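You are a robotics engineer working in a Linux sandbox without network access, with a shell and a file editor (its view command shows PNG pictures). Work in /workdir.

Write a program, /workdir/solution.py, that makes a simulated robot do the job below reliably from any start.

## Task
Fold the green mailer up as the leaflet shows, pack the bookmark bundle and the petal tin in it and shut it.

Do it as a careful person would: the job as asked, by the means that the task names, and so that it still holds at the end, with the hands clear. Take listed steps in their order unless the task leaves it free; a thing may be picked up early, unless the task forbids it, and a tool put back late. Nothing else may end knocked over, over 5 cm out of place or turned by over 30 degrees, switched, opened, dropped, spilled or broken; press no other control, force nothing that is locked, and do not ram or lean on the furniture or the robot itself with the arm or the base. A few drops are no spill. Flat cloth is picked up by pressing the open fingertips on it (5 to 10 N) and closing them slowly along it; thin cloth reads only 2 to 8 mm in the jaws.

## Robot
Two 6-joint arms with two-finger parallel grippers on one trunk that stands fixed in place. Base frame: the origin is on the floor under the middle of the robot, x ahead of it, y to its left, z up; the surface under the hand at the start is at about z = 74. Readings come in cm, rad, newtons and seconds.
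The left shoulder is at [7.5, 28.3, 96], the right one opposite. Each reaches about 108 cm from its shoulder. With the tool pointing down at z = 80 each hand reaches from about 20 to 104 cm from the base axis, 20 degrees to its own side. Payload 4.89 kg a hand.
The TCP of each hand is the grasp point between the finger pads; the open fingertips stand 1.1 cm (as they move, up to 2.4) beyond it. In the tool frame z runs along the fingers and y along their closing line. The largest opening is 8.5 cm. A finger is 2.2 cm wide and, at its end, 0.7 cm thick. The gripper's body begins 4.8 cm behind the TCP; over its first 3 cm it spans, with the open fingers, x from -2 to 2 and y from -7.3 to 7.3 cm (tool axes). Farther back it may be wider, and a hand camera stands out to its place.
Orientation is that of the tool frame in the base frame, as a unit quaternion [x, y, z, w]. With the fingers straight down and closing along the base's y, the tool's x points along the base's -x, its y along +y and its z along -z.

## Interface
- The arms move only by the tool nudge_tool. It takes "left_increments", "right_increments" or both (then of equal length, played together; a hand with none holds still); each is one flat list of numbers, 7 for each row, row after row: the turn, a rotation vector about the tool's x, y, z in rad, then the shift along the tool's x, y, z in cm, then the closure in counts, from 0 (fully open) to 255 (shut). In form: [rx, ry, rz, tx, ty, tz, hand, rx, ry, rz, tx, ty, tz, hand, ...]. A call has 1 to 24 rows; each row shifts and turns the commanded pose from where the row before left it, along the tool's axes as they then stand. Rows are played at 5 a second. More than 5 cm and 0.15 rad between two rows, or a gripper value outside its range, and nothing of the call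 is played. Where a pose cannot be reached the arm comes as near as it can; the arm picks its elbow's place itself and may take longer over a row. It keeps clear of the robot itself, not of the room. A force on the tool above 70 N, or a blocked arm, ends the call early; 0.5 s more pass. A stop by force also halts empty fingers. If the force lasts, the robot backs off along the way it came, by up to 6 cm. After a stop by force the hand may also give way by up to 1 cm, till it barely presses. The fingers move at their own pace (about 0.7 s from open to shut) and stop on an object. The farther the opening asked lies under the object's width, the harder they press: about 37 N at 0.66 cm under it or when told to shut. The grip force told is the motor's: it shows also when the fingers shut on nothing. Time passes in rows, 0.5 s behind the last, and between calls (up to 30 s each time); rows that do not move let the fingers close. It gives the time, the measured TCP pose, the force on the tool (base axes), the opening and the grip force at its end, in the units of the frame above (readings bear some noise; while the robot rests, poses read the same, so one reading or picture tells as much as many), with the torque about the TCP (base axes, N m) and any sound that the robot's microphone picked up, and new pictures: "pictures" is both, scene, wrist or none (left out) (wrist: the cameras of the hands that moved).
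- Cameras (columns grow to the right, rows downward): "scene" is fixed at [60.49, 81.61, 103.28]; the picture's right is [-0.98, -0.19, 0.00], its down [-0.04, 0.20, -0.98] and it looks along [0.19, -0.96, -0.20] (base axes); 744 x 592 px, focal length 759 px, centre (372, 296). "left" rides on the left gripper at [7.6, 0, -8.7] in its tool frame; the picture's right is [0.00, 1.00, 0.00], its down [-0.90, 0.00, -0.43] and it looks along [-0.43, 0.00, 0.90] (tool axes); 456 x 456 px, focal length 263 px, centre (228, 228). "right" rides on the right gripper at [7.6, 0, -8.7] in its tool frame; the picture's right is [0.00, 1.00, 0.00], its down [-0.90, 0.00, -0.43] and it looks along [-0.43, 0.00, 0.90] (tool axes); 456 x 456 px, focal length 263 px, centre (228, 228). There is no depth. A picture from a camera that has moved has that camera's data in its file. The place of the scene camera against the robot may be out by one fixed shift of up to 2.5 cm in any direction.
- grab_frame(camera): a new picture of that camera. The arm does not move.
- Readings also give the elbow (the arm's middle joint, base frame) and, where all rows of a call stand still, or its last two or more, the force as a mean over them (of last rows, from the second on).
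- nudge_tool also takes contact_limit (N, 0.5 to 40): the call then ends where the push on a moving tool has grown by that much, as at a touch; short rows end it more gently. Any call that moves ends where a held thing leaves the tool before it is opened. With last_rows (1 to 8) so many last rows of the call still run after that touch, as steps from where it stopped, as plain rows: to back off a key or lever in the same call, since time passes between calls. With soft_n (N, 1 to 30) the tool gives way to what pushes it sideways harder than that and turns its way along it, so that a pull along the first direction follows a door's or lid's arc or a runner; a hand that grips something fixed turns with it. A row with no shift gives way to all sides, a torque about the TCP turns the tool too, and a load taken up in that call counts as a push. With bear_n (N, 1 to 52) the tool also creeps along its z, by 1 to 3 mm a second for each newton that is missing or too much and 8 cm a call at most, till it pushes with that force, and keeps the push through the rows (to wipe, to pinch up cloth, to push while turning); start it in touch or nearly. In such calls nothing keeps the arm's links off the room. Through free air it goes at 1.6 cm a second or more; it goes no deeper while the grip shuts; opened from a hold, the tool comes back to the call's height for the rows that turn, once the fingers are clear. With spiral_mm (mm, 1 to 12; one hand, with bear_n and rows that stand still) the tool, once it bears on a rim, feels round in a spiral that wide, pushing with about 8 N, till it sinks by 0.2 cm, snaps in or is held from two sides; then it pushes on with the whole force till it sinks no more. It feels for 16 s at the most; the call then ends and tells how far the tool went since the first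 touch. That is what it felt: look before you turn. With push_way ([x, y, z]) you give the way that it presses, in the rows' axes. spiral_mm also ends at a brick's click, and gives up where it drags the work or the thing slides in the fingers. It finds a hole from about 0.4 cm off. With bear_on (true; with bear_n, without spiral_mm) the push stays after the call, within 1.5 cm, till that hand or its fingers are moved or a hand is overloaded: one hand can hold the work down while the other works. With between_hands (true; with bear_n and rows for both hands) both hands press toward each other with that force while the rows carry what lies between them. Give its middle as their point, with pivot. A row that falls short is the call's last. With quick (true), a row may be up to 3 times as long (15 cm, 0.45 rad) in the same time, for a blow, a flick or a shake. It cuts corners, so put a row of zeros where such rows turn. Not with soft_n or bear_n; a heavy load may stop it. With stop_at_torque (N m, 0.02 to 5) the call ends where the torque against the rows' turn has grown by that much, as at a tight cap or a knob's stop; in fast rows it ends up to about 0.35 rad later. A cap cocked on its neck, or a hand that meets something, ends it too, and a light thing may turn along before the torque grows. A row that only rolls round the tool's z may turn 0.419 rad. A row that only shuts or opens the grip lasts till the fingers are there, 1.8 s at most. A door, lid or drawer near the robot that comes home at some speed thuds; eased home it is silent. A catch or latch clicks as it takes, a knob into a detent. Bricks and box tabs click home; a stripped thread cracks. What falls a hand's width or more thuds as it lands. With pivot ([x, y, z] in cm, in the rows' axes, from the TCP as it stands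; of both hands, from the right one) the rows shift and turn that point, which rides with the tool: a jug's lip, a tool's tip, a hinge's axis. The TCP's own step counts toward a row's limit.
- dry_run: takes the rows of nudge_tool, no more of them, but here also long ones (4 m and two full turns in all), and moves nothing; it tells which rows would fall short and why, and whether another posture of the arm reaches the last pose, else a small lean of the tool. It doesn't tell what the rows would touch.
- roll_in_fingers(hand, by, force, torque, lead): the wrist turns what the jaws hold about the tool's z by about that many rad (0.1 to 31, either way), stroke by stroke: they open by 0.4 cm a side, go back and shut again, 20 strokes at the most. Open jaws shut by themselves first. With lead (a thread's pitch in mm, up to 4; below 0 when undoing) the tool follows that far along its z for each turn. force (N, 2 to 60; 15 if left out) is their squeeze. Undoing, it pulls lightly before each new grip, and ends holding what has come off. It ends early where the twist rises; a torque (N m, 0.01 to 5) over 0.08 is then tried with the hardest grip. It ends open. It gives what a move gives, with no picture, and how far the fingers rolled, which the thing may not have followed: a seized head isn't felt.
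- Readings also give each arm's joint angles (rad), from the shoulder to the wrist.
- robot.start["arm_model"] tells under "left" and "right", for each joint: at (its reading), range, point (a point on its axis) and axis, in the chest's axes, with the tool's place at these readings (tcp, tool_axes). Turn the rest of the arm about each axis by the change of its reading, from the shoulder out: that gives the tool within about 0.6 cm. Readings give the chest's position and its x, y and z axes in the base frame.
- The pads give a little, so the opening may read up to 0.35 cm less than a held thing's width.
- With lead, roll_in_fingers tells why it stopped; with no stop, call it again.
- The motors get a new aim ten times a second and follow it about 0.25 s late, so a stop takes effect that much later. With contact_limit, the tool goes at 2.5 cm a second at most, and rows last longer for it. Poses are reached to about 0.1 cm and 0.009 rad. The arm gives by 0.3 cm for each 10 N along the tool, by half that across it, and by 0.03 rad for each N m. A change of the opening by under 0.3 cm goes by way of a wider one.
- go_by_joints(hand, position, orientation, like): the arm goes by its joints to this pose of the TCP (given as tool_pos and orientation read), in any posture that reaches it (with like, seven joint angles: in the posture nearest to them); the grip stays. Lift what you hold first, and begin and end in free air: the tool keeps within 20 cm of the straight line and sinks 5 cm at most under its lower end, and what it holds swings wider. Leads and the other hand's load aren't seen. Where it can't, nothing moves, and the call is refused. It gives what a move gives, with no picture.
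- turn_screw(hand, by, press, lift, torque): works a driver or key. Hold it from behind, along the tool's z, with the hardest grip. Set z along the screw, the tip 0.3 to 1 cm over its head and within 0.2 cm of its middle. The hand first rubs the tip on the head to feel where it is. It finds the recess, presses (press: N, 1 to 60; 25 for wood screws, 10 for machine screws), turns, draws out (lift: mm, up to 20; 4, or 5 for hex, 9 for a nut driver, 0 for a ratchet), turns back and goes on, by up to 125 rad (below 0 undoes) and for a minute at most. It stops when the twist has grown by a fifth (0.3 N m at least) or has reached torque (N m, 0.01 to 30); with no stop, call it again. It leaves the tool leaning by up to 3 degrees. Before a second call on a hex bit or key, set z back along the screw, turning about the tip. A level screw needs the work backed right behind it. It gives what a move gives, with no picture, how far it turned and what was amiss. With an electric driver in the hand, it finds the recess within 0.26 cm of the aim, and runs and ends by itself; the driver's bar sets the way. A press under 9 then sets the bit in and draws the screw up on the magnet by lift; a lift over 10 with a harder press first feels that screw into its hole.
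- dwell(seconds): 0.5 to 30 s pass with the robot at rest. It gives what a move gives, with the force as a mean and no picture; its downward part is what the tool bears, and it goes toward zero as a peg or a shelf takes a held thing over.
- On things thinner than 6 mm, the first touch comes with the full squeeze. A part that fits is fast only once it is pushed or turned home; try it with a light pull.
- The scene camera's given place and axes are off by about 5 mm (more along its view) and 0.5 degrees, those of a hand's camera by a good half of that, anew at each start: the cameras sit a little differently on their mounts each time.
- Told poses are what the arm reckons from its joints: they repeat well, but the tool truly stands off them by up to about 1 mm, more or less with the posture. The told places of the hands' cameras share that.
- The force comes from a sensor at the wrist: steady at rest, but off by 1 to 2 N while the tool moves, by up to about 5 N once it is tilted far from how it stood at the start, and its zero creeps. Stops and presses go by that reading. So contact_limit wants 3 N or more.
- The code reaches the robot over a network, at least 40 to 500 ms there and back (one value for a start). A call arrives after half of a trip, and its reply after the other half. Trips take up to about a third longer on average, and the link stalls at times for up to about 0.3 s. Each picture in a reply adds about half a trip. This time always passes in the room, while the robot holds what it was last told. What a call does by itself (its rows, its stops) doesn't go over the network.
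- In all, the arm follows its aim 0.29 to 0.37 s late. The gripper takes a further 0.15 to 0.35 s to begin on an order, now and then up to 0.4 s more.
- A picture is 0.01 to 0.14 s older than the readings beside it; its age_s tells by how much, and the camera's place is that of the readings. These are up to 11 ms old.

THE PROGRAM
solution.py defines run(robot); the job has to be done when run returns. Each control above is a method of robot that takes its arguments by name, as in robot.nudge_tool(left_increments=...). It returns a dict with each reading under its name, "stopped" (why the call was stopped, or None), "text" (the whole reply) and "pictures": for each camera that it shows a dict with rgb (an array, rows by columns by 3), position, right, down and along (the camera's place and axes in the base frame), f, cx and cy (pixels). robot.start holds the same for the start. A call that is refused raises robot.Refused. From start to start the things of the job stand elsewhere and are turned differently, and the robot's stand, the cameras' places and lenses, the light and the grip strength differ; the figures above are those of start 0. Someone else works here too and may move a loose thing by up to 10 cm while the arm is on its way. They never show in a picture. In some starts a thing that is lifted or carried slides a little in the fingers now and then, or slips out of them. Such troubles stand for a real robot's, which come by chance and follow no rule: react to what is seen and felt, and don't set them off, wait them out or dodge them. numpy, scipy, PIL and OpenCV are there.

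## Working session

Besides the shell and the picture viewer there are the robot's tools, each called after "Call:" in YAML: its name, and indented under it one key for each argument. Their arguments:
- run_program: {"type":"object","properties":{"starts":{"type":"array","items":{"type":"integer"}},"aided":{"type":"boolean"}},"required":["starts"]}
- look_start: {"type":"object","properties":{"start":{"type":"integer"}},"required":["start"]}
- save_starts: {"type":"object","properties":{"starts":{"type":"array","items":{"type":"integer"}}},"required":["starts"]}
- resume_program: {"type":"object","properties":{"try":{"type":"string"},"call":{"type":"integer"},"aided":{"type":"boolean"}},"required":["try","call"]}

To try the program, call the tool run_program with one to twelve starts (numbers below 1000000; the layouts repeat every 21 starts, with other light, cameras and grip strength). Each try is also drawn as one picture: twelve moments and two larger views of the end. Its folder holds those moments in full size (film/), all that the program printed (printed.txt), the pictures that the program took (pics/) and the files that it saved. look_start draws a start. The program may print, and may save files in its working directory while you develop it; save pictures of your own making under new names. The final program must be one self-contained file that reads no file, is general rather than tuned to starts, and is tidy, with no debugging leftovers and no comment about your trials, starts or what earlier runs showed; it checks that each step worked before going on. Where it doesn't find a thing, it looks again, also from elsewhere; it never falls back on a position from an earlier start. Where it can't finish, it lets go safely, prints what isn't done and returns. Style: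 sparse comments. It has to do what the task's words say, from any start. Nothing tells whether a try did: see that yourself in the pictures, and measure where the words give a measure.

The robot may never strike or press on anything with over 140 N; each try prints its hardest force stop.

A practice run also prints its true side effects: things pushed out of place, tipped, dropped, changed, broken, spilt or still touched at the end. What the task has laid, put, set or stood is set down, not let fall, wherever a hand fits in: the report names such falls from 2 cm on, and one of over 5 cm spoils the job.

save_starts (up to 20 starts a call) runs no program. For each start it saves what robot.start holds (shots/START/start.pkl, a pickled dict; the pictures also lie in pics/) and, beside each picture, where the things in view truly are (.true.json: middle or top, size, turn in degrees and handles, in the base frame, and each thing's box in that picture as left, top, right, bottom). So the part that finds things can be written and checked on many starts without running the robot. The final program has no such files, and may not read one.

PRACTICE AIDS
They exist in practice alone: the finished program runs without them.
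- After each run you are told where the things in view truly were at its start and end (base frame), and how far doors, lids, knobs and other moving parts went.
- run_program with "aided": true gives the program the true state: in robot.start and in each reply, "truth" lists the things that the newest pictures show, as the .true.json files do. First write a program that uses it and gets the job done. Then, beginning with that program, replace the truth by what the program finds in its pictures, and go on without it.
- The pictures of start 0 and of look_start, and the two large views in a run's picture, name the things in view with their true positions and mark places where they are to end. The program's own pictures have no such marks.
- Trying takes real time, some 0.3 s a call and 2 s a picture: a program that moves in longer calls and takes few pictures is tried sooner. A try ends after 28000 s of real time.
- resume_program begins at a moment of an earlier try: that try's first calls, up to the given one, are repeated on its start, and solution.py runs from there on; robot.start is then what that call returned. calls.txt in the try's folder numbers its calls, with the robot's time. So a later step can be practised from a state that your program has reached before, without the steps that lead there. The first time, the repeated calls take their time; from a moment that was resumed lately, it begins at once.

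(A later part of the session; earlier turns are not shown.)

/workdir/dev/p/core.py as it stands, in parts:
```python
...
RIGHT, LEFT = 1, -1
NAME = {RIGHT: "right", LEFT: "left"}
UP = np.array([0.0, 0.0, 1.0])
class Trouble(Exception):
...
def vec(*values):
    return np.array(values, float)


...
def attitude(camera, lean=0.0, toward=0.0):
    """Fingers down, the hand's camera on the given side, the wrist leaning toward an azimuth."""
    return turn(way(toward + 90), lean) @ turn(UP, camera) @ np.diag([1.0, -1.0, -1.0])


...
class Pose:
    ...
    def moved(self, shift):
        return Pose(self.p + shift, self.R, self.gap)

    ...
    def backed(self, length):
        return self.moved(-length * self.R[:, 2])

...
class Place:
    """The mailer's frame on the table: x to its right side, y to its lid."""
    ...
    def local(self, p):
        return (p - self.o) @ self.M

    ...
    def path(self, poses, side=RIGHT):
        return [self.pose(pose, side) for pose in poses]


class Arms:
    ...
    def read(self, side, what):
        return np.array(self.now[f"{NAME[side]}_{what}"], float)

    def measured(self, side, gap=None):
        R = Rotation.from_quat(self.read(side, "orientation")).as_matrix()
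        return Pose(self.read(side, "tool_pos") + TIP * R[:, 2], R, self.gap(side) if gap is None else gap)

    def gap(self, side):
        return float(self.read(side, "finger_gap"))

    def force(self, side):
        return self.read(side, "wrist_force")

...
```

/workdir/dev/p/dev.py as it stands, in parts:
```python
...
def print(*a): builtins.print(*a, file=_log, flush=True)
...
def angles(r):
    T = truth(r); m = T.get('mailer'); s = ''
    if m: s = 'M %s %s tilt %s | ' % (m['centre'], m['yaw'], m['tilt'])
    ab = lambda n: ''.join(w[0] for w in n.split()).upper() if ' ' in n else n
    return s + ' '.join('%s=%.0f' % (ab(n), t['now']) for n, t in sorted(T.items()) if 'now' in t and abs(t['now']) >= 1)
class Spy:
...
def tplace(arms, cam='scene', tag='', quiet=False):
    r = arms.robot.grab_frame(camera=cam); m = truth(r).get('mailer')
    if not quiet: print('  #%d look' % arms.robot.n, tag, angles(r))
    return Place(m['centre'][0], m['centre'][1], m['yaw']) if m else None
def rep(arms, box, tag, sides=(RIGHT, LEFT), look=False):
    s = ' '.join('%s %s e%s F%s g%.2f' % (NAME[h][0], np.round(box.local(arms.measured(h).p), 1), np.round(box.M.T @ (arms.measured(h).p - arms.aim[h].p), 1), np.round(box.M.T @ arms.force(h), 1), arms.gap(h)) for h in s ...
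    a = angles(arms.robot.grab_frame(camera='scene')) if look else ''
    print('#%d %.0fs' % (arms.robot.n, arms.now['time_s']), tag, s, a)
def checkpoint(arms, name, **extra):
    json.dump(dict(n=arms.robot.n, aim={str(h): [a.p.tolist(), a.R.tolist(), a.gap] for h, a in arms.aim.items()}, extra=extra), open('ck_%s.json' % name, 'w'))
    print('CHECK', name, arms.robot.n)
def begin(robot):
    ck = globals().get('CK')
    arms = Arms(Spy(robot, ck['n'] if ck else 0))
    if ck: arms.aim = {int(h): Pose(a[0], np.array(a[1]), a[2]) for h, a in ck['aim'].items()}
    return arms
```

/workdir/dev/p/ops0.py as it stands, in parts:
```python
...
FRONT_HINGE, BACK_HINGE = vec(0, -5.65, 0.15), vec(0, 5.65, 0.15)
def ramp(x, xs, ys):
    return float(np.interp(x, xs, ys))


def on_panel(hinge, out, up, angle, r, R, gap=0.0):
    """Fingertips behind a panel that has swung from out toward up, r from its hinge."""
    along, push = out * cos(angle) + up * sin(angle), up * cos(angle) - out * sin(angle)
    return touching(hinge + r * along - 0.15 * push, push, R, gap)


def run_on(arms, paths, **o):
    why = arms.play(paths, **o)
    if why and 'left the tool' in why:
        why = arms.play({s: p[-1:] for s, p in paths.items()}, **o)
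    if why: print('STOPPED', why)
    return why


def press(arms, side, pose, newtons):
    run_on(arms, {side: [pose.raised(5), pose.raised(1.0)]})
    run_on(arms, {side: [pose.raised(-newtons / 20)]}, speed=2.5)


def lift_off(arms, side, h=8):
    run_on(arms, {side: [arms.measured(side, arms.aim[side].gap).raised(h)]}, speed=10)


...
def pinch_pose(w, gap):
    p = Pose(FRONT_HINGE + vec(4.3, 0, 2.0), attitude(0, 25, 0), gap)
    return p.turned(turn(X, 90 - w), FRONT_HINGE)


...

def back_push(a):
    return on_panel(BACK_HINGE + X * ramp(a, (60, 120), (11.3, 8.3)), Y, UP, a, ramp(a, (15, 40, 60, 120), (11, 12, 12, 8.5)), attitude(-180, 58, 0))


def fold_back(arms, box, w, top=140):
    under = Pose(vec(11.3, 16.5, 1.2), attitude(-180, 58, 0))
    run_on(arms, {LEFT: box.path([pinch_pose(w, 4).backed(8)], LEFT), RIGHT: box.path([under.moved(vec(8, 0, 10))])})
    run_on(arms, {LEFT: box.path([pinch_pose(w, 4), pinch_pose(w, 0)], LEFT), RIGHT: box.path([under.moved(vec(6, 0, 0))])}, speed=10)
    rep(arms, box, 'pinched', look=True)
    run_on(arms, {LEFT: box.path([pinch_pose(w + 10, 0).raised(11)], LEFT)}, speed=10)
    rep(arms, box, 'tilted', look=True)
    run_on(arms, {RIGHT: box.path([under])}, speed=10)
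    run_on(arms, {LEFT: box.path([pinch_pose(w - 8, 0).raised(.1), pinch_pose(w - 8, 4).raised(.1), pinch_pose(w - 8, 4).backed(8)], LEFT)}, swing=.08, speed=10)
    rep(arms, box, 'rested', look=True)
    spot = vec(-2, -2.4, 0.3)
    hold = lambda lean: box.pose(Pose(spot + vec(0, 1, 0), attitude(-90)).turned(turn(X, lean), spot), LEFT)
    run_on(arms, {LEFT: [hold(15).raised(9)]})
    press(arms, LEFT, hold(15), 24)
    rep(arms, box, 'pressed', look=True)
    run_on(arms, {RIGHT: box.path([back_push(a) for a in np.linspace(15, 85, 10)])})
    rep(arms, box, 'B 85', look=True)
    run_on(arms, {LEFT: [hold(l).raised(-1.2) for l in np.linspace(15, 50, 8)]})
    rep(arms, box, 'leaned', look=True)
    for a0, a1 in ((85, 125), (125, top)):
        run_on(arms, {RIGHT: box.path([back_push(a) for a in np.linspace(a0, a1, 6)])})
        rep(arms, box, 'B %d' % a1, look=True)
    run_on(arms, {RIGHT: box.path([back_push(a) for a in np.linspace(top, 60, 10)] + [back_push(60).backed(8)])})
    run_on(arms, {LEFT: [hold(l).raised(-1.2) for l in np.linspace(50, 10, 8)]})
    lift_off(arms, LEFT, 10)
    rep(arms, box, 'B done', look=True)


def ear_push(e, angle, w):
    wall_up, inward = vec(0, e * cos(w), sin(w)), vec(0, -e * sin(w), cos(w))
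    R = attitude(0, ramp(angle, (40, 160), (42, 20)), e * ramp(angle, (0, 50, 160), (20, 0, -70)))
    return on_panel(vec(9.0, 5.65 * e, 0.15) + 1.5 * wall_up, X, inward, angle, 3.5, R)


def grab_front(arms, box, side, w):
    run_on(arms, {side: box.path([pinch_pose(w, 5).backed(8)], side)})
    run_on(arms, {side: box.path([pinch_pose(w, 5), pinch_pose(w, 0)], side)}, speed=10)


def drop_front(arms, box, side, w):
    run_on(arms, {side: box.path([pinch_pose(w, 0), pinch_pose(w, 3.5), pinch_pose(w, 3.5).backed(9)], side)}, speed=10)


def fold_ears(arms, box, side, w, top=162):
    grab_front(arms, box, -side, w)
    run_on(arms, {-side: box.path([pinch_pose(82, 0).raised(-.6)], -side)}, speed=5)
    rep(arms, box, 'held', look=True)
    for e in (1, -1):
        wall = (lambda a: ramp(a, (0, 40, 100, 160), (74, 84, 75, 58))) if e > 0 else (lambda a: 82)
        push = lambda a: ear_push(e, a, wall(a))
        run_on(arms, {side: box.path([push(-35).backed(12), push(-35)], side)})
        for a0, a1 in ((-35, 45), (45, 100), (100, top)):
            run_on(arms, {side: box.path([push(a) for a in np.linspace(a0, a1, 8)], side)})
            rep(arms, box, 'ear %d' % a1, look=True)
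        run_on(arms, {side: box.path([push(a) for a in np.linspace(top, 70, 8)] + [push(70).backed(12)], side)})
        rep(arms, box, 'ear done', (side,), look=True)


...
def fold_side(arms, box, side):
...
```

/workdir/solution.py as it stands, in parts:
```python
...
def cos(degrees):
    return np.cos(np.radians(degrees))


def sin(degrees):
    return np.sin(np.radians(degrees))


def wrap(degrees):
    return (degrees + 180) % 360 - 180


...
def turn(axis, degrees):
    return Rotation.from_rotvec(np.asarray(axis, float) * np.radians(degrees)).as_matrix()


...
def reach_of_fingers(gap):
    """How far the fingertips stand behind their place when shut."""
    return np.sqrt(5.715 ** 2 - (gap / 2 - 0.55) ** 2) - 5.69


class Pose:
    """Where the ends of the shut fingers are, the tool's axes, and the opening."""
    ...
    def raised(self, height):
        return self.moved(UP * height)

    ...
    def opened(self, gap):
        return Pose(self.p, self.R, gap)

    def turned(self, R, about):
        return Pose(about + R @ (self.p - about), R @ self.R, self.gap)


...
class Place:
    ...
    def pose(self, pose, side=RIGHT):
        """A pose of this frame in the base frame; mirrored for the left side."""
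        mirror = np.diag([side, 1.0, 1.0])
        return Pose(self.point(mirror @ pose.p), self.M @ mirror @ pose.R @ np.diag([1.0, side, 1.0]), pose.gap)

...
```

```bash
cd /workdir/dev && python3 - <<'E'
s=open('p/ops0.py').read()
s=s.replace("X * ramp(a, (60, 120), (11.3, 8.3))","X * 6.8").replace("ramp(a, (15, 40, 60, 120), (11, 12, 12, 8.5))","ramp(a, (60, 120), (11, 8.5))")
s=s.replace("[back_push(a) for a in np.linspace(15, 85, 10)]","[under.moved(vec(-4.5, 0, 0))] + [back_push(a) for a in np.linspace(15, 85, 10)]")
s=s.replace("[back_push(60).backed(8)]","[back_push(52), back_push(52).backed(12)]")
open('p/ops0.py','w').write(s)
E
cat > /workdir/tmp/e.py <<'E'


def run(robot):
    arms = begin(robot)
    box = tplace(arms)
    fold_back(arms, box, 72)
    box = tplace(arms)
    checkpoint(arms, 'B')
    fold_ears(arms, box, RIGHT, 62)
    drop_front(arms, box, LEFT, 75)
    box = tplace(arms)
    fold_ears(arms, box, LEFT, 75)
    checkpoint(arms, 'E2')
    fold_side(arms, box, LEFT)
    checkpoint(arms, 'S1')
E
./mk "core dev ops0" tmp/e.py && python3 mock.py 66 -3.9 -75;  ./mk "core dev ops0" tmp/e.py 015 F
```

```text
  call 16 left 8 rows: low -0.3
  call 23 left 8 rows: low -0.3
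calls 94 time 126
resume 015_start4 15
```

Call:
resume_program:
  try: "015_start4"
  call: 15
  aided: true

```text
start 4: the program ran to its end; ended at 167 s after 94 calls; force stops 0; side effects: none; picture: runs/017_start4/film.png
truly, at the start (base frame, cm): green mailer middle [71.0, -3.9, 74.1], turned -75.0 degrees; bookmark bundle middle [91.1, 27.3, 74.8], turned -129.0 degrees; green mailer inside top [71.4, -3.8, 74.3], turned -75.0 degrees; petal tin middle [95.1, -18.8, 74.9], turned -4.0 degrees; green mailer right front ear middle [65.9, -17.2, 74.1], turned to -0.0 degrees (shut 90.0, open 0.0); green mailer front wall middle [62.7, -6.2, 74.1], turned to 0.0 degrees (shut 90.0, open 0.0); green mailer right outer wall middle [74.2, -15.8, 74.1], turned to -0.0 degrees (shut 90.0, open 0.0); green mailer right wall top middle [75.0, -18.9, 74.1], turned to 0.0 degrees (shut 90.0, open 0.0); green mailer right inner wall middle [75.9, -21.9, 74.1], turned to 0.0 degrees (shut 90.0, open 0.0); green mailer right back ear middle [82.1, -12.8, 74.1], turned to 0.0 degrees (shut 90.0, open 0.0); green mailer left front ear middle [59.8, 4.9, 74.1], turned to -0.0 degrees (shut 90.0, open 0.0); green mailer back wall middle [79.2, -1.7, 74.1], turned to -0.0 degrees (shut 90.0, open 0.0); green mailer left inner wall middle [66.1, 14.1, 74.1], turned to 0.0 degrees (shut 90.0, open 0.0); green mailer left outer wall middle [67.7, 7.9, 74.1], turned to -0.0 degrees (shut 90.0, open 0.0); green mailer left wall top middle [66.9, 11.0, 74.1], turned to 0.0 degrees (shut 90.0, open 0.0); green mailer left back ear middle [76.1, 9.3, 74.1], turned to 0.0 degrees (shut 90.0, open 0.0)
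truly, at the end (base frame, cm): green mailer middle [66.8, -13.1, 74.1], turned -54.0 degrees; bookmark bundle middle [91.1, 27.3, 74.8], turned -129.0 degrees; green mailer inside top [67.1, -12.8, 74.3], turned -54.0 degrees; petal tin middle [95.1, -18.8, 74.9], turned -4.0 degrees; green mailer lid middle [75.4, -6.8, 84.3], turned to 0.3 degrees (shut 90.0, open 0.0); green mailer left lid wing middle [69.3, 1.6, 84.4], turned to 0.5 degrees (shut 90.0, open 0.0); green mailer tuck flap middle [78.2, -4.7, 91.5], turned to -0.0 degrees (shut 90.0, open 0.0); green mailer left back ear middle [65.6, 0.3, 76.6], turned to -1.2 degrees (shut 90.0, open 0.0); green mailer right lid wing middle [80.9, -15.4, 84.7], turned to 18.1 degrees (shut 90.0, open 0.0); green mailer back wall middle [72.4, -9.0, 76.8], turned to 63.6 degrees (shut 90.0, open 0.0); green mailer left inner wall middle [55.7, 2.0, 74.2], turned to 0.0 degrees (shut 90.0, open 0.0); green mailer left wall top middle [57.6, -0.6, 74.2], turned to 0.1 degrees (shut 90.0, open 0.0); green mailer left outer wall middle [59.5, -3.2, 74.2], turned to 0.0 degrees (shut 90.0, open 0.0); green mailer front wall middle [61.4, -17.0, 76.9], turned to 70.2 degrees (shut 90.0, open 0.0); green mailer left front ear middle [54.6, -7.7, 76.7], turned to -1.1 degrees (shut 90.0, open 0.0); green mailer right back ear middle [79.1, -18.3, 76.6], turned to -0.8 degrees (shut 90.0, open 0.0)
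truly, parts that move: green mailer right front ear turns from 90 (shut) to 0 (open) degrees: -0 at the start, -1.2 to -0 on the way, -1.1 at the end; green mailer front wall turns from 90 (shut) to 0 (open) degrees: 0 at the start, 0 to 84 on the way, 70.2 at the end; green mailer right outer wall turns from 90 (shut) to 0 (open) degrees: -0 at the start, -0 to 0.1 on the way, 0 at the end; green mailer right wall top turns from 90 (shut) to 0 (open) degrees: 0 at the start, 0 to 0 on the way, 0 at the end; green mailer right inner wall turns from 90 (shut) to 0 (open) degrees: 0 at the start, 0 to 0 on the way, 0 at the end; green mailer right back ear turns from 90 (shut) to 0 (open) degrees: 0 at the start, -8.2 to 0 on the way, -0.8 at the end; green mailer left front ear turns from 90 (shut) to 0 (open) degrees: -0 at the start, -1.2 to -0 on the way, -1.1 at the end; green mailer back wall turns from 90 (shut) to 0 (open) degrees: -0 at the start, -0 to 139.2 on the way, 63.6 at the end
```

```bash
/workdir/dev/last | sed -E 's/ e\[[^]]*\]//g' | tail -n +4
```

```text
#24 43s rested r [11.3 16.5 1.2] F[-0.4 0.1 -4] g0.00 l [-7.6 -9.7 8.4] F[-0.1 1.4 1.1] g3.99 M [66.3, -4.1, 75.1] -74.0 tilt 7 | FW=71 LFE=-1 LOW=1 RLW=2
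#28 50s pressed r [11.3 16.5 1.2] F[0.8 -0.8 -5] g0.00 l [2 -1.3 0.5] F[-6.5 -0.3 24.8] g0.00 M [66.3, -4.0, 74.1] -73.0 tilt 0 | BW=10 FW=71 LFE=-1 lid=4 RFE=-1 RLW=15
#30 53s B 85 r [7 8.1 10] F[5.1 3.1 -3.6] g0.00 l [2 -1.2 0.5] F[-5.2 1 24.7] g0.00 M [65.7, -3.6, 74.1] -65.0 tilt 0 | BW=83 FW=70 LFE=-1 lid=6 RFE=-1 RLW=42
#32 56s leaned r [6.9 8 10] F[4 2.9 -3.5] g0.00 l [2 -1.6 1.1] F[-2 4.1 27.1] g0.00 M [65.7, -3.6, 74.1] -65.0 tilt 0 | BW=83 FW=51 LFE=-1 lid=6 RFE=-1 RLW=42
#34 58s B 125 r [6.8 1.9 8] F[0.7 2.6 -2.8] g0.00 l [2 -1.6 1.1] F[-2.1 4.4 26.9] g0.00 M [65.7, -3.6, 74.1] -65.0 tilt 0 | BW=125 FW=51 LFE=-1 lid=5 RFE=-1 RLW=22
#36 60s B 140 r [6.9 0.4 7] F[0.9 14.2 5] g0.00 l [2 -1.8 1.1] F[-3.9 -2 27.2] g0.00 M [65.5, -3.7, 74.1] -65.0 tilt 0 | BW=139 FW=50 LFE=-1 lid=-5 RBE=-8 RFE=-1 RLW=24
#40 68s B done r [16.9 13.9 14] F[-0.6 0.6 -2.9] g0.00 l [2.1 -1.4 10.4] F[0.3 0.4 0] g0.00 M [65.6, -3.7, 74.1] -65.0 tilt 0 | BW=69 FW=55 LFE=-1 lid=1 RFE=-1 RLW=21
 #41 look M [65.6, -3.7, 74.1] -65.0 tilt 0 | BW=69 FW=55 LFE=-1 lid=1 RFE=-1 RLW=21
CHECK B 41
#45 76s held r [19.6 11.5 14] F[-0.8 -0.3 -3] g0.00 l [-4.2 -5.9 2] F[-1.4 -0.6 12.2] g0.26 M [65.6, -3.7, 74.4] -65.0 tilt 2 | BW=67 FW=84 LFE=-1 RFE=-1 RLW=21
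 #46 NOTE right hand out of reach, approached as far as the arm can: row 24 (row 24: joint 3 at its end (1 is at the shoulder); short by 0.3 cm and 0.122 rad)
 #47 NOTE right hand out of reach, approached as far as the arm can: row 2 (row 2: joint 3 at its end (1 is at the shoulder); short by 0.3 cm and 0.122 rad)
#49 85s ear 45 r [17.9 6.8 12.6] F[-0.7 0.8 -2.2] g0.00 l [-4.2 -5.9 2] F[-0.1 0.4 10.4] g0.26 M [65.6, -3.7, 74.4] -65.0 tilt 2 | BW=67 FW=84 LFE=-1 RFE=-1 RLW=21
#51 87s ear 100 r [14.5 6.5 13.4] F[0.8 1.2 -1.5] g0.00 l [-4.2 -5.9 2] F[-0.4 -0.1 11] g0.26 M [65.6, -3.7, 74.4] -65.0 tilt 2 | BW=67 FW=84 LFE=-1 RLW=21
#53 90s ear 162 r [12.2 9.9 12.3] F[0.8 -0.6 0] g0.00 l [-4.2 -5.9 2] F[-0.3 0.7 10.6] g0.26 M [65.6, -3.7, 74.4] -65.0 tilt 2 | BW=58 FW=84 LFE=-1 RFE=-1 RLW=18
#55 93s ear done r [22.3 4.7 23.5] F[0.1 0.5 -2.6] g0.00 M [65.6, -3.7, 74.4] -65.0 tilt 2 | BW=58 FW=84 LFE=-1 RFE=-1 RLW=18
#58 98s ear 45 r [14.8 -0.8 14.6] F[-0.4 -0.4 -1.7] g0.00 l [-4.2 -5.9 2] F[-0.4 0.4 11] g0.26 M [65.6, -3.6, 74.4] -65.0 tilt 3 | BW=58 FW=84 LFE=-1 RFE=-1 RLW=18
#60 100s ear 100 r [12.7 2.1 14.1] F[-2.3 -0.9 0.3] g0.00 l [-4.2 -5.9 2] F[-0.9 1 11.3] g0.26 M [65.6, -3.6, 74.4] -65.0 tilt 2 | BW=58 FW=84 LFE=-1 RFE=-1 RLW=18
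#62 103s ear 162 r [9.1 1.9 13.9] F[-1.7 -1.4 1.4] g0.00 l [-4.2 -5.9 2] F[-0.4 0 10.7] g0.26 M [65.6, -3.6, 74.4] -65.0 tilt 2 | BW=58 FW=84 LFE=-1 RFE=-1 RLW=18
#64 106s ear done r [21.3 2 24] F[-1.4 0.5 -1.3] g0.00 M [65.6, -3.7, 74.4] -65.0 tilt 2 | BW=58 FW=84 LFE=-1 RFE=-1 RLW=18
 #66 look M [65.5, -3.6, 74.1] -65.0 tilt 0 | BW=58 FW=71 LFE=-1 RFE=-1 RLW=18
#70 114s held r [6.7 0.5 13.8] F[-0.5 0.3 -1.1] g0.00 l [-8 -8.3 9.9] F[0 1.2 1.2] g3.46 M [65.5, -3.6, 74.1] -65.0 tilt 0 | BW=58 FW=71 LFE=-1 RFE=-1 RLW=18
#73 120s ear 45 r [6.7 0.5 13.8] F[-0.5 0.3 -1.3] g0.00 l [-12.3 4.2 1.8] F[-0.8 1.9 -0.1] g0.00 M [64.2, -5.4, 74.1] -52.0 tilt 0 | BW=58 LBE=2 LFE=-1 RFE=-1 RLW=18
#75 122s ear 100 r [6.7 0.5 13.8] F[0.2 -0.6 -1.1] g0.00 l [-9.4 2.5 2.5] F[-0.4 1.1 1.4] g0.00 M [64.6, -8.9, 74.2] -45.0 tilt 0 | BW=59 FW=70 LBE=1 LFE=-1 RLW=18
#77 125s ear 162 r [6.7 0.6 13.8] F[-1 -0.3 -1.4] g0.00 l [-5.8 4.9 2.4] F[0.4 -0.1 0.6] g0.00 M [66.8, -13.1, 74.2] -54.0 tilt 0 | BW=64 FW=70 LBE=1 LFE=-1 RLW=18
#79 128s ear done l [-18.3 1.5 11.8] F[-0.5 0.9 0.6] g0.00 M [66.8, -13.1, 74.1] -54.0 tilt 0 | BW=64 FW=70 LBE=1 LFE=-1 RLW=18
#82 133s ear 45 r [6.7 0.6 13.8] F[-0.8 0.2 -1.6] g0.00 l [-12.4 -4.4 1.8] F[-1.2 1.1 0.4] g0.00 M [66.8, -13.1, 74.1] -54.0 tilt 0 | BW=64 FW=70 LBE=1 LFE=-1 RLW=18
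#84 135s ear 100 r [6.7 0.5 13.8] F[-0.5 -0.4 -1.1] g0.00 l [-9.4 -2.3 2.2] F[-1.5 0.4 -0.3] g0.00 M [66.8, -13.1, 74.1] -54.0 tilt 0 | BW=64 FW=70 LBE=1 LFE=-1 RLW=18
#86 138s ear 162 r [6.7 0.5 13.8] F[0.3 0.3 -0.9] g0.00 l [-6 -3.8 1.9] F[-0.9 0.2 -0.2] g0.00 M [66.8, -13.1, 74.1] -54.0 tilt 0 | BW=64 FW=70 LBE=1 LFE=-1 RLW=18
#88 141s ear done l [-18.3 -1.5 11.6] F[-0.7 0.7 -0.1] g0.00 M [66.8, -13.1, 74.1] -54.0 tilt 0 | BW=64 FW=70 LBE=1 LFE=-1 RLW=18
CHECK E2 88
#90 145s lifted r [6.8 2.2 19.3] F[-1.4 -0.9 -1.1] g0.00 l [-24.3 -1.9 0.6] F[-0.8 1.5 0.7] g0.00 M [66.8, -13.1, 74.1] -54.0 tilt 0 | BW=64 FW=70 LBE=1 LFE=-1 RLW=18
#93 148s lowered r [6.9 0.9 13.7] F[-1.1 -0.9 -0.2] g0.00 l [-20.4 -2.1 0.6] F[-1.5 1.6 0.2] g0.00 M [66.8, -13.1, 74.1] -54.0 tilt 0 | BW=64 FW=70 LBE=1 LFE=-1 RLW=18
#95 150s flap 60 r [6.9 0.9 13.7] F[-0.3 -0.5 -0.2] g0.00 l [-15.8 -0.4 9.1] F[-1.2 1.4 0.5] g0.00 M [66.8, -13.1, 74.1] -54.0 tilt 0 | BW=64 FW=70 LBE=1 LFE=-1 RLW=18
#97 153s flap 92 r [6.9 0.9 13.7] F[-1 -0.7 -0.9] g0.00 l [-9.4 -0.1 11.1] F[-1.9 1.3 0.3] g0.00 M [66.8, -13.1, 74.1] -54.0 tilt 0 | BW=64 FW=70 LBE=1 LFE=-1 RLW=18
CHECK up-1 97
#99 155s roll 45 r [6.9 0.9 13.7] F[-0.8 0.2 -0.8] g0.00 l [-7.7 0 7.6] F[-1.4 1.3 0.6] g5.15 M [66.8, -13.1, 74.1] -54.0 tilt 0 | BW=64 FW=70 LBE=1 LFE=-1 RLW=18
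#101 158s roll 90 r [6.9 0.9 13.7] F[-0.3 -0.7 -1.1] g0.00 l [-6.9 0 4.8] F[-0.6 0.8 0.4] g5.87 M [66.8, -13.1, 74.1] -54.0 tilt 0 | BW=64 FW=70 LBE=1 LFE=-1 RLW=18
#103 160s roll 135 r [6.9 0.9 13.7] F[-0.3 -0.9 -1.1] g0.00 l [-7.6 0 2.6] F[-0.1 0.4 0.1] g4.39 M [66.8, -13.1, 74.1] -54.0 tilt 0 | BW=64 FW=70 LBE=1 LFE=-1 RLW=18
#105 163s roll 180 r [6.9 0.9 13.7] F[-1 -0.4 -0.3] g0.00 l [-9 0 1.6] F[0.3 0.2 -0.1] g0.92 M [66.8, -13.1, 74.1] -54.0 tilt 0 | BW=64 FW=70 LBE=-1 LFE=-1 RLW=18
#107 164s squeezed r [6.9 0.9 13.7] F[-0.5 -0.4 0.1] g0.00 l [-9 0 1.6] F[0.3 0 0] g0.00 M [66.8, -13.1, 74.1] -54.0 tilt 0 | BW=64 FW=70 LBE=-1 LFE=-1 RLW=18
#109 166s side done r [6.9 0.9 13.7] F[-1.1 -1 -0.1] g0.00 l [-9 -0.1 11.5] F[0.1 0.5 -0.2] g3.00 M [66.8, -13.1, 74.1] -54.0 tilt 0 | BW=64 FW=70 LBE=-1 LFE=-1 RLW=18
CHECK S1 109
```

```bash
cd /workdir; grep -h "commanded pose now lies" runs/0*/log.txt | head -3 | cut -c1-420; cd dev; python3 - <<'E'
s=open('p/ops0.py').read()
s=s.replace("""    if why: print('STOPPED', why)
    return why""","""    if why or 'out of reach' in arms.now['text']: raise Trouble(why)""")
s=s.replace("""def back_push(a):
    return on_panel(BACK_HINGE + X * 6.8, Y, UP, a, ramp(a, (60, 120), (11, 8.5)), attitude(-180, 58, 0))""","""def back_push(a, x=7.0):
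    R = attitude(-180, ramp(a, (30, 80), (58, 48)), ramp(a, (30, 80), (0, 30)))
    return on_panel(BACK_HINGE + X * x, Y, UP, a, ramp(a, (60, 120), (11.5, 8.5)), R)""")
s=s.replace("""    run_on(arms, {RIGHT: box.path([under.moved(vec(-4.5, 0, 0))] + [back_push(a) for a in np.linspace(15, 85, 10)])})""","""    run_on(arms, {RIGHT: box.path([under.moved(vec(-.6, -.5, 5))] * 2)}, speed=8)
    rep(arms, box, 'creased', look=True)
    run_on(arms, {RIGHT: box.path([under])}, speed=8)
    rep(arms, box, 'let', look=True)
    run_on(arms, {RIGHT: box.path([under.moved(vec(-4.3, 0.5, 0))])}, speed=8)
    rep(arms, box, 'deep', look=True)
    run_on(arms, {RIGHT: box.path([back_push(a) for a in np.linspace(15, 45, 4)])})
    rep(arms, box, 'B 45', look=True)
    run_on(arms, {RIGHT: box.path([back_push(a) for a in np.linspace(45, 85, 6)])})""")
s=s.replace("    rep(arms, box, 'leaned', look=True)\n","").replace("    rep(arms, box, 'pinched', look=True)\n","").replace("    rep(arms, box, 'tilted', look=True)\n","").replace("    rep(arms, box, 'rested', look=True)\n","")
s=s.replace("((85, 125), (125, top))","((85, top),)").replace("np.linspace(a0, a1, 6)","np.linspace(a0, a1, 8)").replace("    rep(arms, box, 'B done', look=True)\n","")
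s=s.replace("[back_push(a) for a in np.linspace(top, 60, 10)] + [back_push(52), back_push(52).backed(12)]","[back_push(a) for a in np.linspace(top, 58, 10)] + [back_push(58).moved(vec(14, 0, 3))]")
s=s.replace("ramp(angle, (0, 50, 160), (20, 0, -70))","ramp(angle, (0, 50, 160), (12, 0, -70))")
s+='''

def carry(arms, box, side, goal, w):
    grab_front(arms, box, side, w)
    run_on(arms, {side: goal.path([pinch_pose(w, 0)], side)}, speed=8, swing=.08)
    drop_front(arms, goal, side, w)
'''
open('p/ops0.py','w').write(s)
s=open('p/dev.py').read()
s=s.replace("""'%s %s e%s F%s g%.2f' % (NAME[h][0], np.round(box.local(arms.measured(h).p), 1), np.round(box.M.T @ (arms.measured(h).p - arms.aim[h].p), 1), np.round(box.M.T @ arms.force(h), 1), arms.gap(h))""","""'%s F%s%s' % (NAME[h][0], np.round(box.M.T @ arms.force(h)).astype(int), ' g%.2f' % arms.gap(h) if arms.gap(h) > .01 else '')""")
s=s.replace("if m: s = 'M %s %s tilt %s | ' % (m['centre'], m['yaw'], m['tilt'])","if m: s = 'M %.1f %.1f %.1f %d t%s | ' % (m['centre'][0], m['centre'][1], m['centre'][2] - 74.1, m['yaw'], m['tilt'])").replace("abs(t['now']) >= 1)","abs(t['now']) >= 2.5)")
open('p/dev.py','w').write(s)
E
cat > /workdir/tmp/e.py <<'E'


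def run(robot):
    arms = begin(robot)
    try:
        box = tplace(arms)
        carry(arms, box, LEFT, Place(65, 0, -90), 72)
        box = tplace(arms)
        checkpoint(arms, 'C')
        fold_back(arms, box, 72)
        box = tplace(arms)
        checkpoint(arms, 'B')
        fold_ears(arms, box, RIGHT, 62)
        drop_front(arms, box, LEFT, 75)
        box = tplace(arms)
        fold_ears(arms, box, LEFT, 75)
        checkpoint(arms, 'E2')
        fold_side(arms, box, LEFT)
        checkpoint(arms, 'S1')
    except Trouble as t:
        print('TROUBLE', t)
E
./mk "core dev ops0" tmp/e.py && python3 mock.py 65 0 -90;  ./mk "core dev ops0" tmp/e.py 015 F
```

```text
  call 26 left 8 rows: low -0.3
  call 30 left 8 rows: low -0.3
calls 100 time 138
resume 015_start4 15
```

Call:
resume_program:
  try: "015_start4"
  call: 15
  aided: true

```text
start 4: the program ran to its end; ended at 182 s after 101 calls; force stops 0; side effects: gift mailer front is still touched; picture: runs/018_start4/film.png
truly, at the start (base frame, cm): green mailer middle [71.0, -3.9, 74.1], turned -75.0 degrees; bookmark bundle middle [91.1, 27.3, 74.8], turned -129.0 degrees; green mailer inside top [71.4, -3.8, 74.3], turned -75.0 degrees; petal tin middle [95.1, -18.8, 74.9], turned -4.0 degrees; green mailer right front ear middle [65.9, -17.2, 74.1], turned to -0.0 degrees (shut 90.0, open 0.0); green mailer front wall middle [62.7, -6.2, 74.1], turned to 0.0 degrees (shut 90.0, open 0.0); green mailer right outer wall middle [74.2, -15.8, 74.1], turned to -0.0 degrees (shut 90.0, open 0.0); green mailer right wall top middle [75.0, -18.9, 74.1], turned to 0.0 degrees (shut 90.0, open 0.0); green mailer right inner wall middle [75.9, -21.9, 74.1], turned to 0.0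 degrees (shut 90.0, open 0.0); green mailer right back ear middle [82.1, -12.8, 74.1], turned to 0.0 degrees (shut 90.0, open 0.0); green mailer left front ear middle [59.8, 4.9, 74.1], turned to -0.0 degrees (shut 90.0, open 0.0); green mailer back wall middle [79.2, -1.7, 74.1], turned to -0.0 degrees (shut 90.0, open 0.0); green mailer left inner wall middle [66.1, 14.1, 74.1], turned to 0.0 degrees (shut 90.0, open 0.0); green mailer left outer wall middle [67.7, 7.9, 74.1], turned to -0.0 degrees (shut 90.0, open 0.0); green mailer left wall top middle [66.9, 11.0, 74.1], turned to 0.0 degrees (shut 90.0, open 0.0); green mailer left back ear middle [76.1, 9.3, 74.1], turned to 0.0 degrees (shut 90.0, open 0.0)
truly, at the end (base frame, cm): green mailer middle [65.0, 0.7, 74.2], turned -83.0 degrees; bookmark bundle middle [91.1, 27.3, 74.8], turned -129.0 degrees; green mailer inside top [65.4, 0.7, 74.3], turned -83.0 degrees; petal tin middle [95.1, -18.8, 74.9], turned -4.0 degrees; green mailer right front ear middle [63.0, -9.0, 76.9], turned to 82.3 degrees (shut 90.0, open 0.0); green mailer front wall middle [59.5, 0.0, 77.0], turned to 91.4 degrees (shut 90.0, open 0.0); green mailer left inner wall middle [63.6, 12.0, 81.2], turned to 61.6 degrees (shut 90.0, open 0.0); green mailer right outer wall middle [66.5, -11.5, 74.2], turned to 0.5 degrees (shut 90.0, open 0.0); green mailer left wall top middle [63.4, 13.9, 78.8], turned to 23.4 degrees (shut 90.0, open 0.0); green mailer right back ear middle [70.9, -8.0, 77.8], turned to 81.7 degrees (shut 90.0, open 0.0); green mailer left back ear middle [68.7, 10.4, 77.8], turned to 83.6 degrees (shut 90.0, open 0.0); green mailer left front ear middle [60.8, 9.3, 76.9], turned to 87.7 degrees (shut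 90.0, open 0.0); green mailer left outer wall middle [63.6, 11.9, 76.3], turned to 48.1 degrees (shut 90.0, open 0.0); green mailer left lid wing middle [74.9, 12.3, 84.1], turned to 0.2 degrees (shut 90.0, open 0.0); green mailer right wall top middle [66.9, -14.7, 74.2], turned to 0.2 degrees (shut 90.0, open 0.0); green mailer back wall middle [72.0, 1.5, 76.7], turned to 61.1 degrees (shut 90.0, open 0.0)
truly, parts that move: green mailer right front ear turns from 90 (shut) to 0 (open) degrees: -0 at the start, -1.2 to 159.2 on the way, 82.3 at the end; green mailer front wall turns from 90 (shut) to 0 (open) degrees: 0 at the start, 0 to 91.8 on the way, 91.4 at the end; green mailer right outer wall turns from 90 (shut) to 0 (open) degrees: -0 at the start, -0.2 to 0.5 on the way, 0.5 at the end; green mailer right wall top turns from 90 (shut) to 0 (open) degrees: 0 at the start, 0 to 0.3 on the way, 0.2 at the end; green mailer right inner wall turns from 90 (shut) to 0 (open) degrees: 0 at the start, 0 to 0.2 on the way, 0.2 at the end; green mailer right back ear turns from 90 (shut) to 0 (open) degrees: 0 at the start, -8.4 to 172 on the way, 81.7 at the end; green mailer left front ear turns from 90 (shut) to 0 (open) degrees: -0 at the start, -1.2 to 160 on the way, 87.7 at the end; green mailer back wall turns from 90 (shut) to 0 (open) degrees: -0 at the start, -0 to 139.5 on the way, 61.1 at the end
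```

```bash
/workdir/dev/last
```

```text
 #16 look M 66.3 -4.2 0.1 -74 t0 | FW=71
 #21 look M 65.0 0.0 0.0 -90 t0 | FW=71
CHECK C 21
#30 60s pressed r F[1 1 -6] l F[-4 -5 25] M 65.0 0.2 0.0 -89 t0 | BW=10 FW=71 lid=4 RLW=14
#32 62s creased r F[2 2 -6] l F[-5 -3 25] M 65.0 0.2 0.0 -89 t0 | BW=18 FW=71 lid=7 RLW=55
#34 63s let r F[1 1 -3] l F[-5 -3 26] M 65.0 0.2 0.0 -89 t0 | BW=4 FW=71 RLW=27
#36 64s deep r F[7 2 -4] l F[-4 -2 25] M 65.0 0.3 0.0 -87 t0 | BW=11 FW=70 lid=4 RLW=38
#38 66s B 45 r F[4 2 -7] l F[-5 2 24] M 65.1 0.5 0.1 -84 t0 | BW=40 FW=70 lid=6 RLW=39
#40 68s B 85 r F[1 2 -1] l F[-6 1 24] M 64.9 0.6 0.0 -82 t0 | BW=85 FW=70 lid=7 RLW=29
#43 73s B 140 r F[2 12 8] l F[-4 -1 27] M 64.8 0.5 0.0 -83 t0 | BW=140 FW=49 lid=-5 RBE=-8 RLW=34
 #47 look M 64.8 0.5 0.0 -83 t0 | BW=67 FW=55 RLW=26
CHECK B 47
#51 90s held r F[0 1 -2] l F[-1 -1 10] g0.33 M 64.9 0.4 0.4 -83 t4 | BW=64 FW=85 RLW=26
#55 101s ear 45 r F[8 31 2] l F[-6 -4 10] g0.33 M 64.5 0.3 0.9 -85 t10 | BW=67 FW=92 RBE=18 RLW=26
#57 104s ear 100 r F[3 1 -3] l F[-3 -2 6] g0.26 M 64.7 0.6 0.9 -83 t9 | BW=66 FW=91 RBE=101 RLW=26
#59 106s ear 162 r F[3 0 -1] l F[-2 -2 8] g0.33 M 64.8 0.6 0.6 -83 t6 | BW=61 FW=88 RBE=172 RLW=26
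#61 109s ear done r F[1 1 -3] M 64.8 0.6 0.7 -83 t7 | BW=61 FW=89 RBE=90 RLW=26
#64 114s ear 45 r F[1 -1 -3] l F[-1 0 7] g0.33 M 64.9 0.6 0.7 -82 t7 | BW=61 FW=89 RBE=90 RFE=38
#66 116s ear 100 r F[1 0 -1] l F[-1 0 7] g0.33 M 64.8 0.6 0.7 -83 t7 | BW=61 FW=89 RBE=90 RFE=101 RLW=26
#68 119s ear 162 r F[-1 -1 1] l F[-1 0 8] g0.26 M 64.8 0.6 0.6 -83 t7 | BW=61 FW=88 RBE=122 RFE=159 RLW=26
#70 122s ear done r F[-1 -1 -3] M 64.8 0.6 0.6 -83 t6 | BW=51 FW=87 RBE=82 RFE=82
 #72 look M 64.8 0.5 0.0 -83 t0 | FW=71 RBE=82 RFE=82 RLW=26
#76 130s held r F[1 -1 8] g0.26 l F[-1 1 0] g3.46 M 64.8 0.6 0.1 -83 t0 | BW=52 FW=82 RBE=82 RFE=82
#79 135s ear 45 r F[1 -1 9] g0.33 l F[-2 2 -1] M 64.7 0.6 0.1 -82 t0 | BW=76 FW=82 LBE=45 RBE=82 RFE=82
#81 138s ear 100 r F[-2 0 9] g0.26 l F[-2 1 1] M 64.9 0.6 0.1 -83 t0 | BW=72 FW=82 LBE=102 RBE=82 RFE=82
#83 140s ear 162 r F[2 0 7] g0.26 l F[0 0 1] M 64.9 0.6 0.0 -83 t0 | BW=59 FW=82 LBE=161 RBE=82 RFE=82
#85 144s ear done l F[-1 1 0] M 64.8 0.6 0.1 -83 t0 | BW=58 FW=82 LBE=84 RBE=82 RFE=82
#88 149s ear 45 r F[-1 1 9] g0.33 l F[-2 -1 -1] M 65.0 0.5 0.1 -83 t0 | BW=58 FW=82 LBE=84 LFE=40 RBE=82 RFE=82
#90 151s ear 100 r F[-2 0 8] g0.26 l F[-2 0 -1] M 64.9 0.6 0.1 -83 t0 | BW=58 FW=82 LBE=84 LFE=103 RBE=82 RFE=82
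#92 153s ear 162 r F[0 -1 10] g0.33 l F[-1 0 -1] M 64.8 0.6 0.1 -83 t0 | BW=58 FW=82 LBE=84 LFE=160 RBE=82 RFE=82
#94 157s ear done l F[-2 0 -1] M 64.8 0.6 0.1 -83 t0 | BW=58 FW=82 LBE=65 LFE=83 RBE=82 RFE=82
CHECK E2 94
#96 161s lifted r F[0 0 -1] g0.26 l F[-2 1 0] M 64.2 0.4 2.7 -83 t27 | BW=58 FW=63 LBE=65 LFE=83 RBE=82 RFE=82
#99 164s lowered r F[2 -3 10] g0.26 l F[-3 0 -1] M 64.9 0.5 0.0 -83 t0 | BW=58 FW=92 LBE=65 LFE=83 LIW=6 LOW=10 LWT=6 RBE=82 RFE=82
#101 166s flap 60 r F[-2 0 10] g0.26 l F[-3 1 0] M 65.1 0.5 0.0 -84 t0 | BW=58 FW=92 LBE=65 LFE=88 LIW=7 LOW=52 LWT=8 RBE=82 RFE=82
#103 169s flap 92 r F[0 0 10] g0.26 l F[-2 0 0] M 65.0 0.5 0.1 -84 t0 | BW=58 FW=92 LBE=86 LFE=89 LIW=7 LOW=85 LWT=8 RBE=82 RFE=82
CHECK up-1 103
#105 171s roll 45 r F[0 0 10] g0.26 l F[-3 1 2] g5.25 M 65.0 0.5 0.0 -83 t0 | BW=58 FW=92 LBE=93 LFE=90 LIW=14 LOW=90 LWT=29 RBE=82 RFE=82
#107 173s roll 90 r F[0 0 10] g0.26 l F[-2 1 3] g5.91 M 65.0 0.5 0.0 -83 t0 | BW=58 FW=92 LBE=97 LFE=90 LIW=43 LOW=90 LWT=44 RBE=82 RFE=82
#109 176s roll 135 r F[0 1 9] g0.26 l F[2 -3 23] g4.59 M 65.0 0.5 0.0 -83 t0 | BW=59 FW=92 LBE=90 LFE=90 LIW=110 LOW=90 LWT=9 RBE=82 RFE=82
#111 178s roll 180 r F[-7 3 8] g0.26 l F[27 -6 38] g3.89 M 65.0 0.7 0.0 -83 t0 | BW=60 FW=91 LBE=90 LFE=90 LIW=109 LOW=90 LWT=21 RBE=82 RFE=82
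#113 179s squeezed r F[-9 4 8] g0.26 l F[26 -5 38] g3.83 M 65.0 0.7 0.0 -83 t0 | BW=61 FW=91 LBE=90 LFE=90 LIW=109 LOW=90 LWT=21 RBE=82 RFE=82
 #114 NOTE stopped in row 4 (left hand): the held thing left the tool; the commanded pose is now the measured one
#116 182s side done r F[0 1 -1] g0.33 l F[0 0 0] g3.00 M 65.0 0.7 0.1 -83 t0 | BW=61 FW=91 LBE=84 LFE=88 LIW=62 LOW=48 LWT=23 RBE=82 RFE=82
CHECK S1 116
```

```bash
cd /workdir/dev && python3 - <<'E'
s=open('p/ops0.py').read()
s=s[:s.index('def back_push')]
s+='''def back_push(a):
    R = attitude(90, ramp(a, (10, 50, 90, 138), (45, 65, 50, 30)), 90)
    return on_panel(BACK_HINGE, Y, UP, a, ramp(a, (55, 105), (21.0, 8.5)), R)


def fold_back(arms, box, side, top=138):
    spot = vec(0, -2.4, 0.3)
    hold = lambda lean: box.pose(Pose(spot + vec(0, 1, 0), attitude(-90)).turned(turn(X, lean), spot), -side)
    start = back_push(-6)
    run_on(arms, {-side: [hold(15).raised(12)], side: box.path([start.moved(vec(0, 5, 14))], side)})
    press(arms, -side, hold(15), 22)
    run_on(arms, {side: box.path([start.moved(vec(0, 4, 0)), start], side), -side: [hold(l).raised(-1.1) for l in np.linspace(15, 48, 8)]}, speed=12)
    run_on(arms, {side: box.path([back_push(a) for a in np.linspace(0, 90, 16)], side)})
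    rep(arms, box, 'B 90', look=True)
    run_on(arms, {side: box.path([back_push(a) for a in np.linspace(95, top, 10)], side)})
    rep(arms, box, 'B top', look=True)
    run_on(arms, {side: box.path([back_push(a) for a in np.linspace(top, 100, 6)] + [back_push(100).moved(vec(0, 8, 0)), back_push(100).moved(vec(0, 14, 12))], side)})
    run_on(arms, {-side: [hold(l).raised(-1.1) for l in np.linspace(48, 10, 8)]})
    lift_off(arms, -side, 12)


def back_ear_push(angle):
    w = ramp(angle, (0, 40, 100, 160), (72, 77, 72, 59))
    R = attitude(0, ramp(angle, (40, 160), (42, 20)), ramp(angle, (0, 50, 160), (12, 0, -70)))
    return on_panel(vec(9.0, 5.65, 0.15) + 1.5 * vec(0, cos(w), sin(w)), X, vec(0, -sin(w), cos(w)), angle, 3.5, R)


def front_ear_push(angle, w=82):
    R = attitude(-90, 90 - w, -90)
    return on_panel(vec(9.0, -5.65, 0.15) + 2.0 * vec(0, -cos(w), sin(w)), X, vec(0, sin(w), cos(w)), angle, 3.3, R)


def grab_front(arms, box, side, w):
    run_on(arms, {side: box.path([pinch_pose(w, 5).backed(9)], side)})
    run_on(arms, {side: box.path([pinch_pose(w, 5), pinch_pose(w, 0)], side)}, speed=10)


def drop_front(arms, box, side, w):
    run_on(arms, {side: box.path([pinch_pose(w, 0), pinch_pose(w, 3.5), pinch_pose(w, 3.5).backed(9)], side)}, speed=10)


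def slide(arms, box, side, goal, w):
    a, b = box.o[:2], goal.o[:2]
    way_ = [Place(*(a + t * (b - a)), box.yaw + t * wrap(goal.yaw - box.yaw)) for t in np.linspace(0, 1, 13)]
    run_on(arms, {side: [p.pose(pinch_pose(w, 0), side) for p in way_]}, speed=10, swing=.1)


def fold_ears(arms, box, side, top=165):
    run_on(arms, {-side: box.path([pinch_pose(82, 0).raised(-.6)], -side)}, speed=5)
    for push, back in ((back_ear_push, 12), (front_ear_push, 8)):
        run_on(arms, {side: box.path([push(-35).backed(back), push(-35)], side)})
        run_on(arms, {side: box.path([push(a) for a in np.linspace(-35, top, 22)], side)})
        rep(arms, box, 'ear', look=True)
        run_on(arms, {side: box.path([push(a) for a in np.linspace(top, 68, 8)] + [push(68).backed(back)], side)})


def ear_pinch(gap):
    return Pose(vec(9.05, 0.3, 1.5), attitude(-90, 15, -90), gap)


def square_walls(arms, box, side):
    R = attitude(0, 22, -90)
    at = lambda y, z: Pose(vec(9.55, y, z), R)
    run_on(arms, {side: box.path([at(4.2, 12), at(4.2, 6.6)], side), -side: box.path([pinch_pose(92, 0).raised(-.6)], -side)})
    run_on(arms, {side: box.path([at(2.4, 5.35), at(0, 3.7)], side)}, speed=3)
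    rep(arms, box, 'notch', look=True)
    run_on(arms, {-side: box.path([pinch_pose(92, 0), pinch_pose(92, 3), pinch_pose(92, 3).backed(9)], -side)}, speed=10)
    rep(arms, box, 'F free', look=True)
    run_on(arms, {-side: box.path([ear_pinch(4).backed(9)], -side)})
    run_on(arms, {-side: box.path([ear_pinch(4), ear_pinch(0)], -side)}, speed=10)
    lift_off(arms, side, 8)
    rep(arms, box, 'ears held', look=True)


SLANT = turn(X, 9)


def flap_push(a):
    return on_panel(vec(9.32, -0.5, 0.15), X, UP, a, 11.0, turn(X, ramp(a, (20, 70), (0, 9))) @ attitude(-90, 45, 0))


def roll_push(angle):
    lean = ramp(angle, (45, 90, 135, 170), (45, 25, 10, 0))
    R = attitude(-90, lean, 0)
    along, push = vec(-sin(angle), 0, cos(angle)), vec(-cos(angle), 0, -sin(angle))
    across = vec(cos(lean), 0, -sin(lean))
    lead = max(0, *(-(t * across + b * R[:, 2]) @ push for t, b in ((0.6, 0.05), (1.2, 0.7))))
    hinge = vec(9.32 - 0.67 * sin(angle / 2), -0.5, 5.96 + 0.67 * cos(angle / 2))
    edge = hinge + ramp(angle, (0, 60), (4.3, 4.4)) * along - (0.15 + lead) * push
    gap = max(0.0, (9.47 + ramp(angle, (135, 180), (0.3, 0)) - edge[0]) / cos(lean))
    return Pose(edge + across * gap / 2 - R[:, 2] * reach_of_fingers(gap), SLANT @ R, gap)


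def fold_side(arms, box, side, hold, pivot):
    under = Pose(vec(20.3, -0.5, 0.65), attitude(-90, 45, 0))
    tilted = hold.turned(turn(Y, np.degrees(3.8 / (21.5 + pivot))), vec(pivot, 0, 0))
    run_on(arms, {side: box.path([under.moved(vec(4, 0, 10)), under.moved(vec(4, 0, 0))], side), -side: box.path([tilted], -side)})
    rep(arms, box, 'lifted', look=True)
    run_on(arms, {side: box.path([under], side)}, speed=10)
    run_on(arms, {-side: box.path([hold.raised(-.5)], -side)}, speed=5, swing=.04)
    run_on(arms, {side: box.path([flap_push(a) for a in np.linspace(15, 92, 14)], side)})
    rep(arms, box, 'flap', look=True)
    checkpoint(arms, 'up%d' % side)
    for a0, a1 in ((5, 90), (90, 135), (135, 165), (165, 180)):
        run_on(arms, {side: box.path([roll_push(a) for a in np.linspace(a0, a1, int((a1 - a0) / 7) + 1)], side)})
        rep(arms, box, 'roll %d' % a1, look=True)
    run_on(arms, {side: box.path([roll_push(180).opened(0)] * 3, side)})
    rep(arms, box, 'squeezed', look=True)
'''
open('p/ops0.py','w').write(s)
E
cat > /workdir/tmp/e.py <<'E'


def run(robot):
    arms = begin(robot)
    try:
        box = tplace(arms)
        grab_front(arms, box, RIGHT, 72)
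        goal = Place(69, 5, 150)
        slide(arms, box, RIGHT, goal, 72)
        drop_front(arms, goal, RIGHT, 72)
        run_on(arms, {RIGHT: [arms.aim[RIGHT].raised(8), Pose(vec(55, -30, 100), attitude(200))]})
        box = tplace(arms) or goal
        checkpoint(arms, 'C')
        fold_back(arms, box, RIGHT)
        box = tplace(arms) or goal
        checkpoint(arms, 'B')
        run_on(arms, {LEFT: [Pose(vec(65, 38, 98), attitude(120))], RIGHT: [Pose(vec(52, -5, 104), attitude(170))]})
        grab_front(arms, box, RIGHT, 62)
        goal = Place(69.5, 0, -90)
        slide(arms, box, RIGHT, goal, 62)
        box = tplace(arms)
        fold_ears(arms, box, LEFT)
        drop_front(arms, box, RIGHT, 75)
        box = tplace(arms)
        grab_front(arms, box, LEFT, 72)
        fold_ears(arms, box, RIGHT)
        box = tplace(arms)
        checkpoint(arms, 'E2')
        square_walls(arms, box, RIGHT)
        box = tplace(arms)
        checkpoint(arms, 'SQ')
        fold_side(arms, box, RIGHT, ear_pinch(0), 21.5)
        checkpoint(arms, 'S1')
    except Trouble as t:
        print('TROUBLE', t)
E
./mk "core dev ops0" tmp/e.py && sed -e 's/box = tplace(arms) or goal/box = goal/; s/^        box = tplace(arms)$/        box = goal if "goal" in dir() else tplace(arms)/' -i ../solution.py && python3 mock.py 66.3 -4 -74;  ./mk "core dev ops0" tmp/e.py 015 F
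```

```text
  call 5 right 13 rows: hands 2.2
  call 6 right 7 rows: hands 1.2
  call 7 right 17 rows: hands 0.2
  call 11 left+right 8 rows: low -2.6
  call 12 right 16 rows: low -0.4
  call 14 right 10 rows: hands 3.8
  call 16 right 13 rows: hands 3.8
  call 17 left 8 rows: low 0.3
  call 20 right 10 rows: IK 28.4 hands 0.1
  call 21 right 6 rows: IK 21.9 hands 0.1
  call 22 right 24 rows: hands 3.3
  call 30 left 22 rows: hands 3.5
  call 32 left 11 rows: hands 3.5
  call 42 right 22 rows: hands 3.5
  call 44 right 11 rows: hands 3.5
calls 69 time 154
resume 015_start4 15
```

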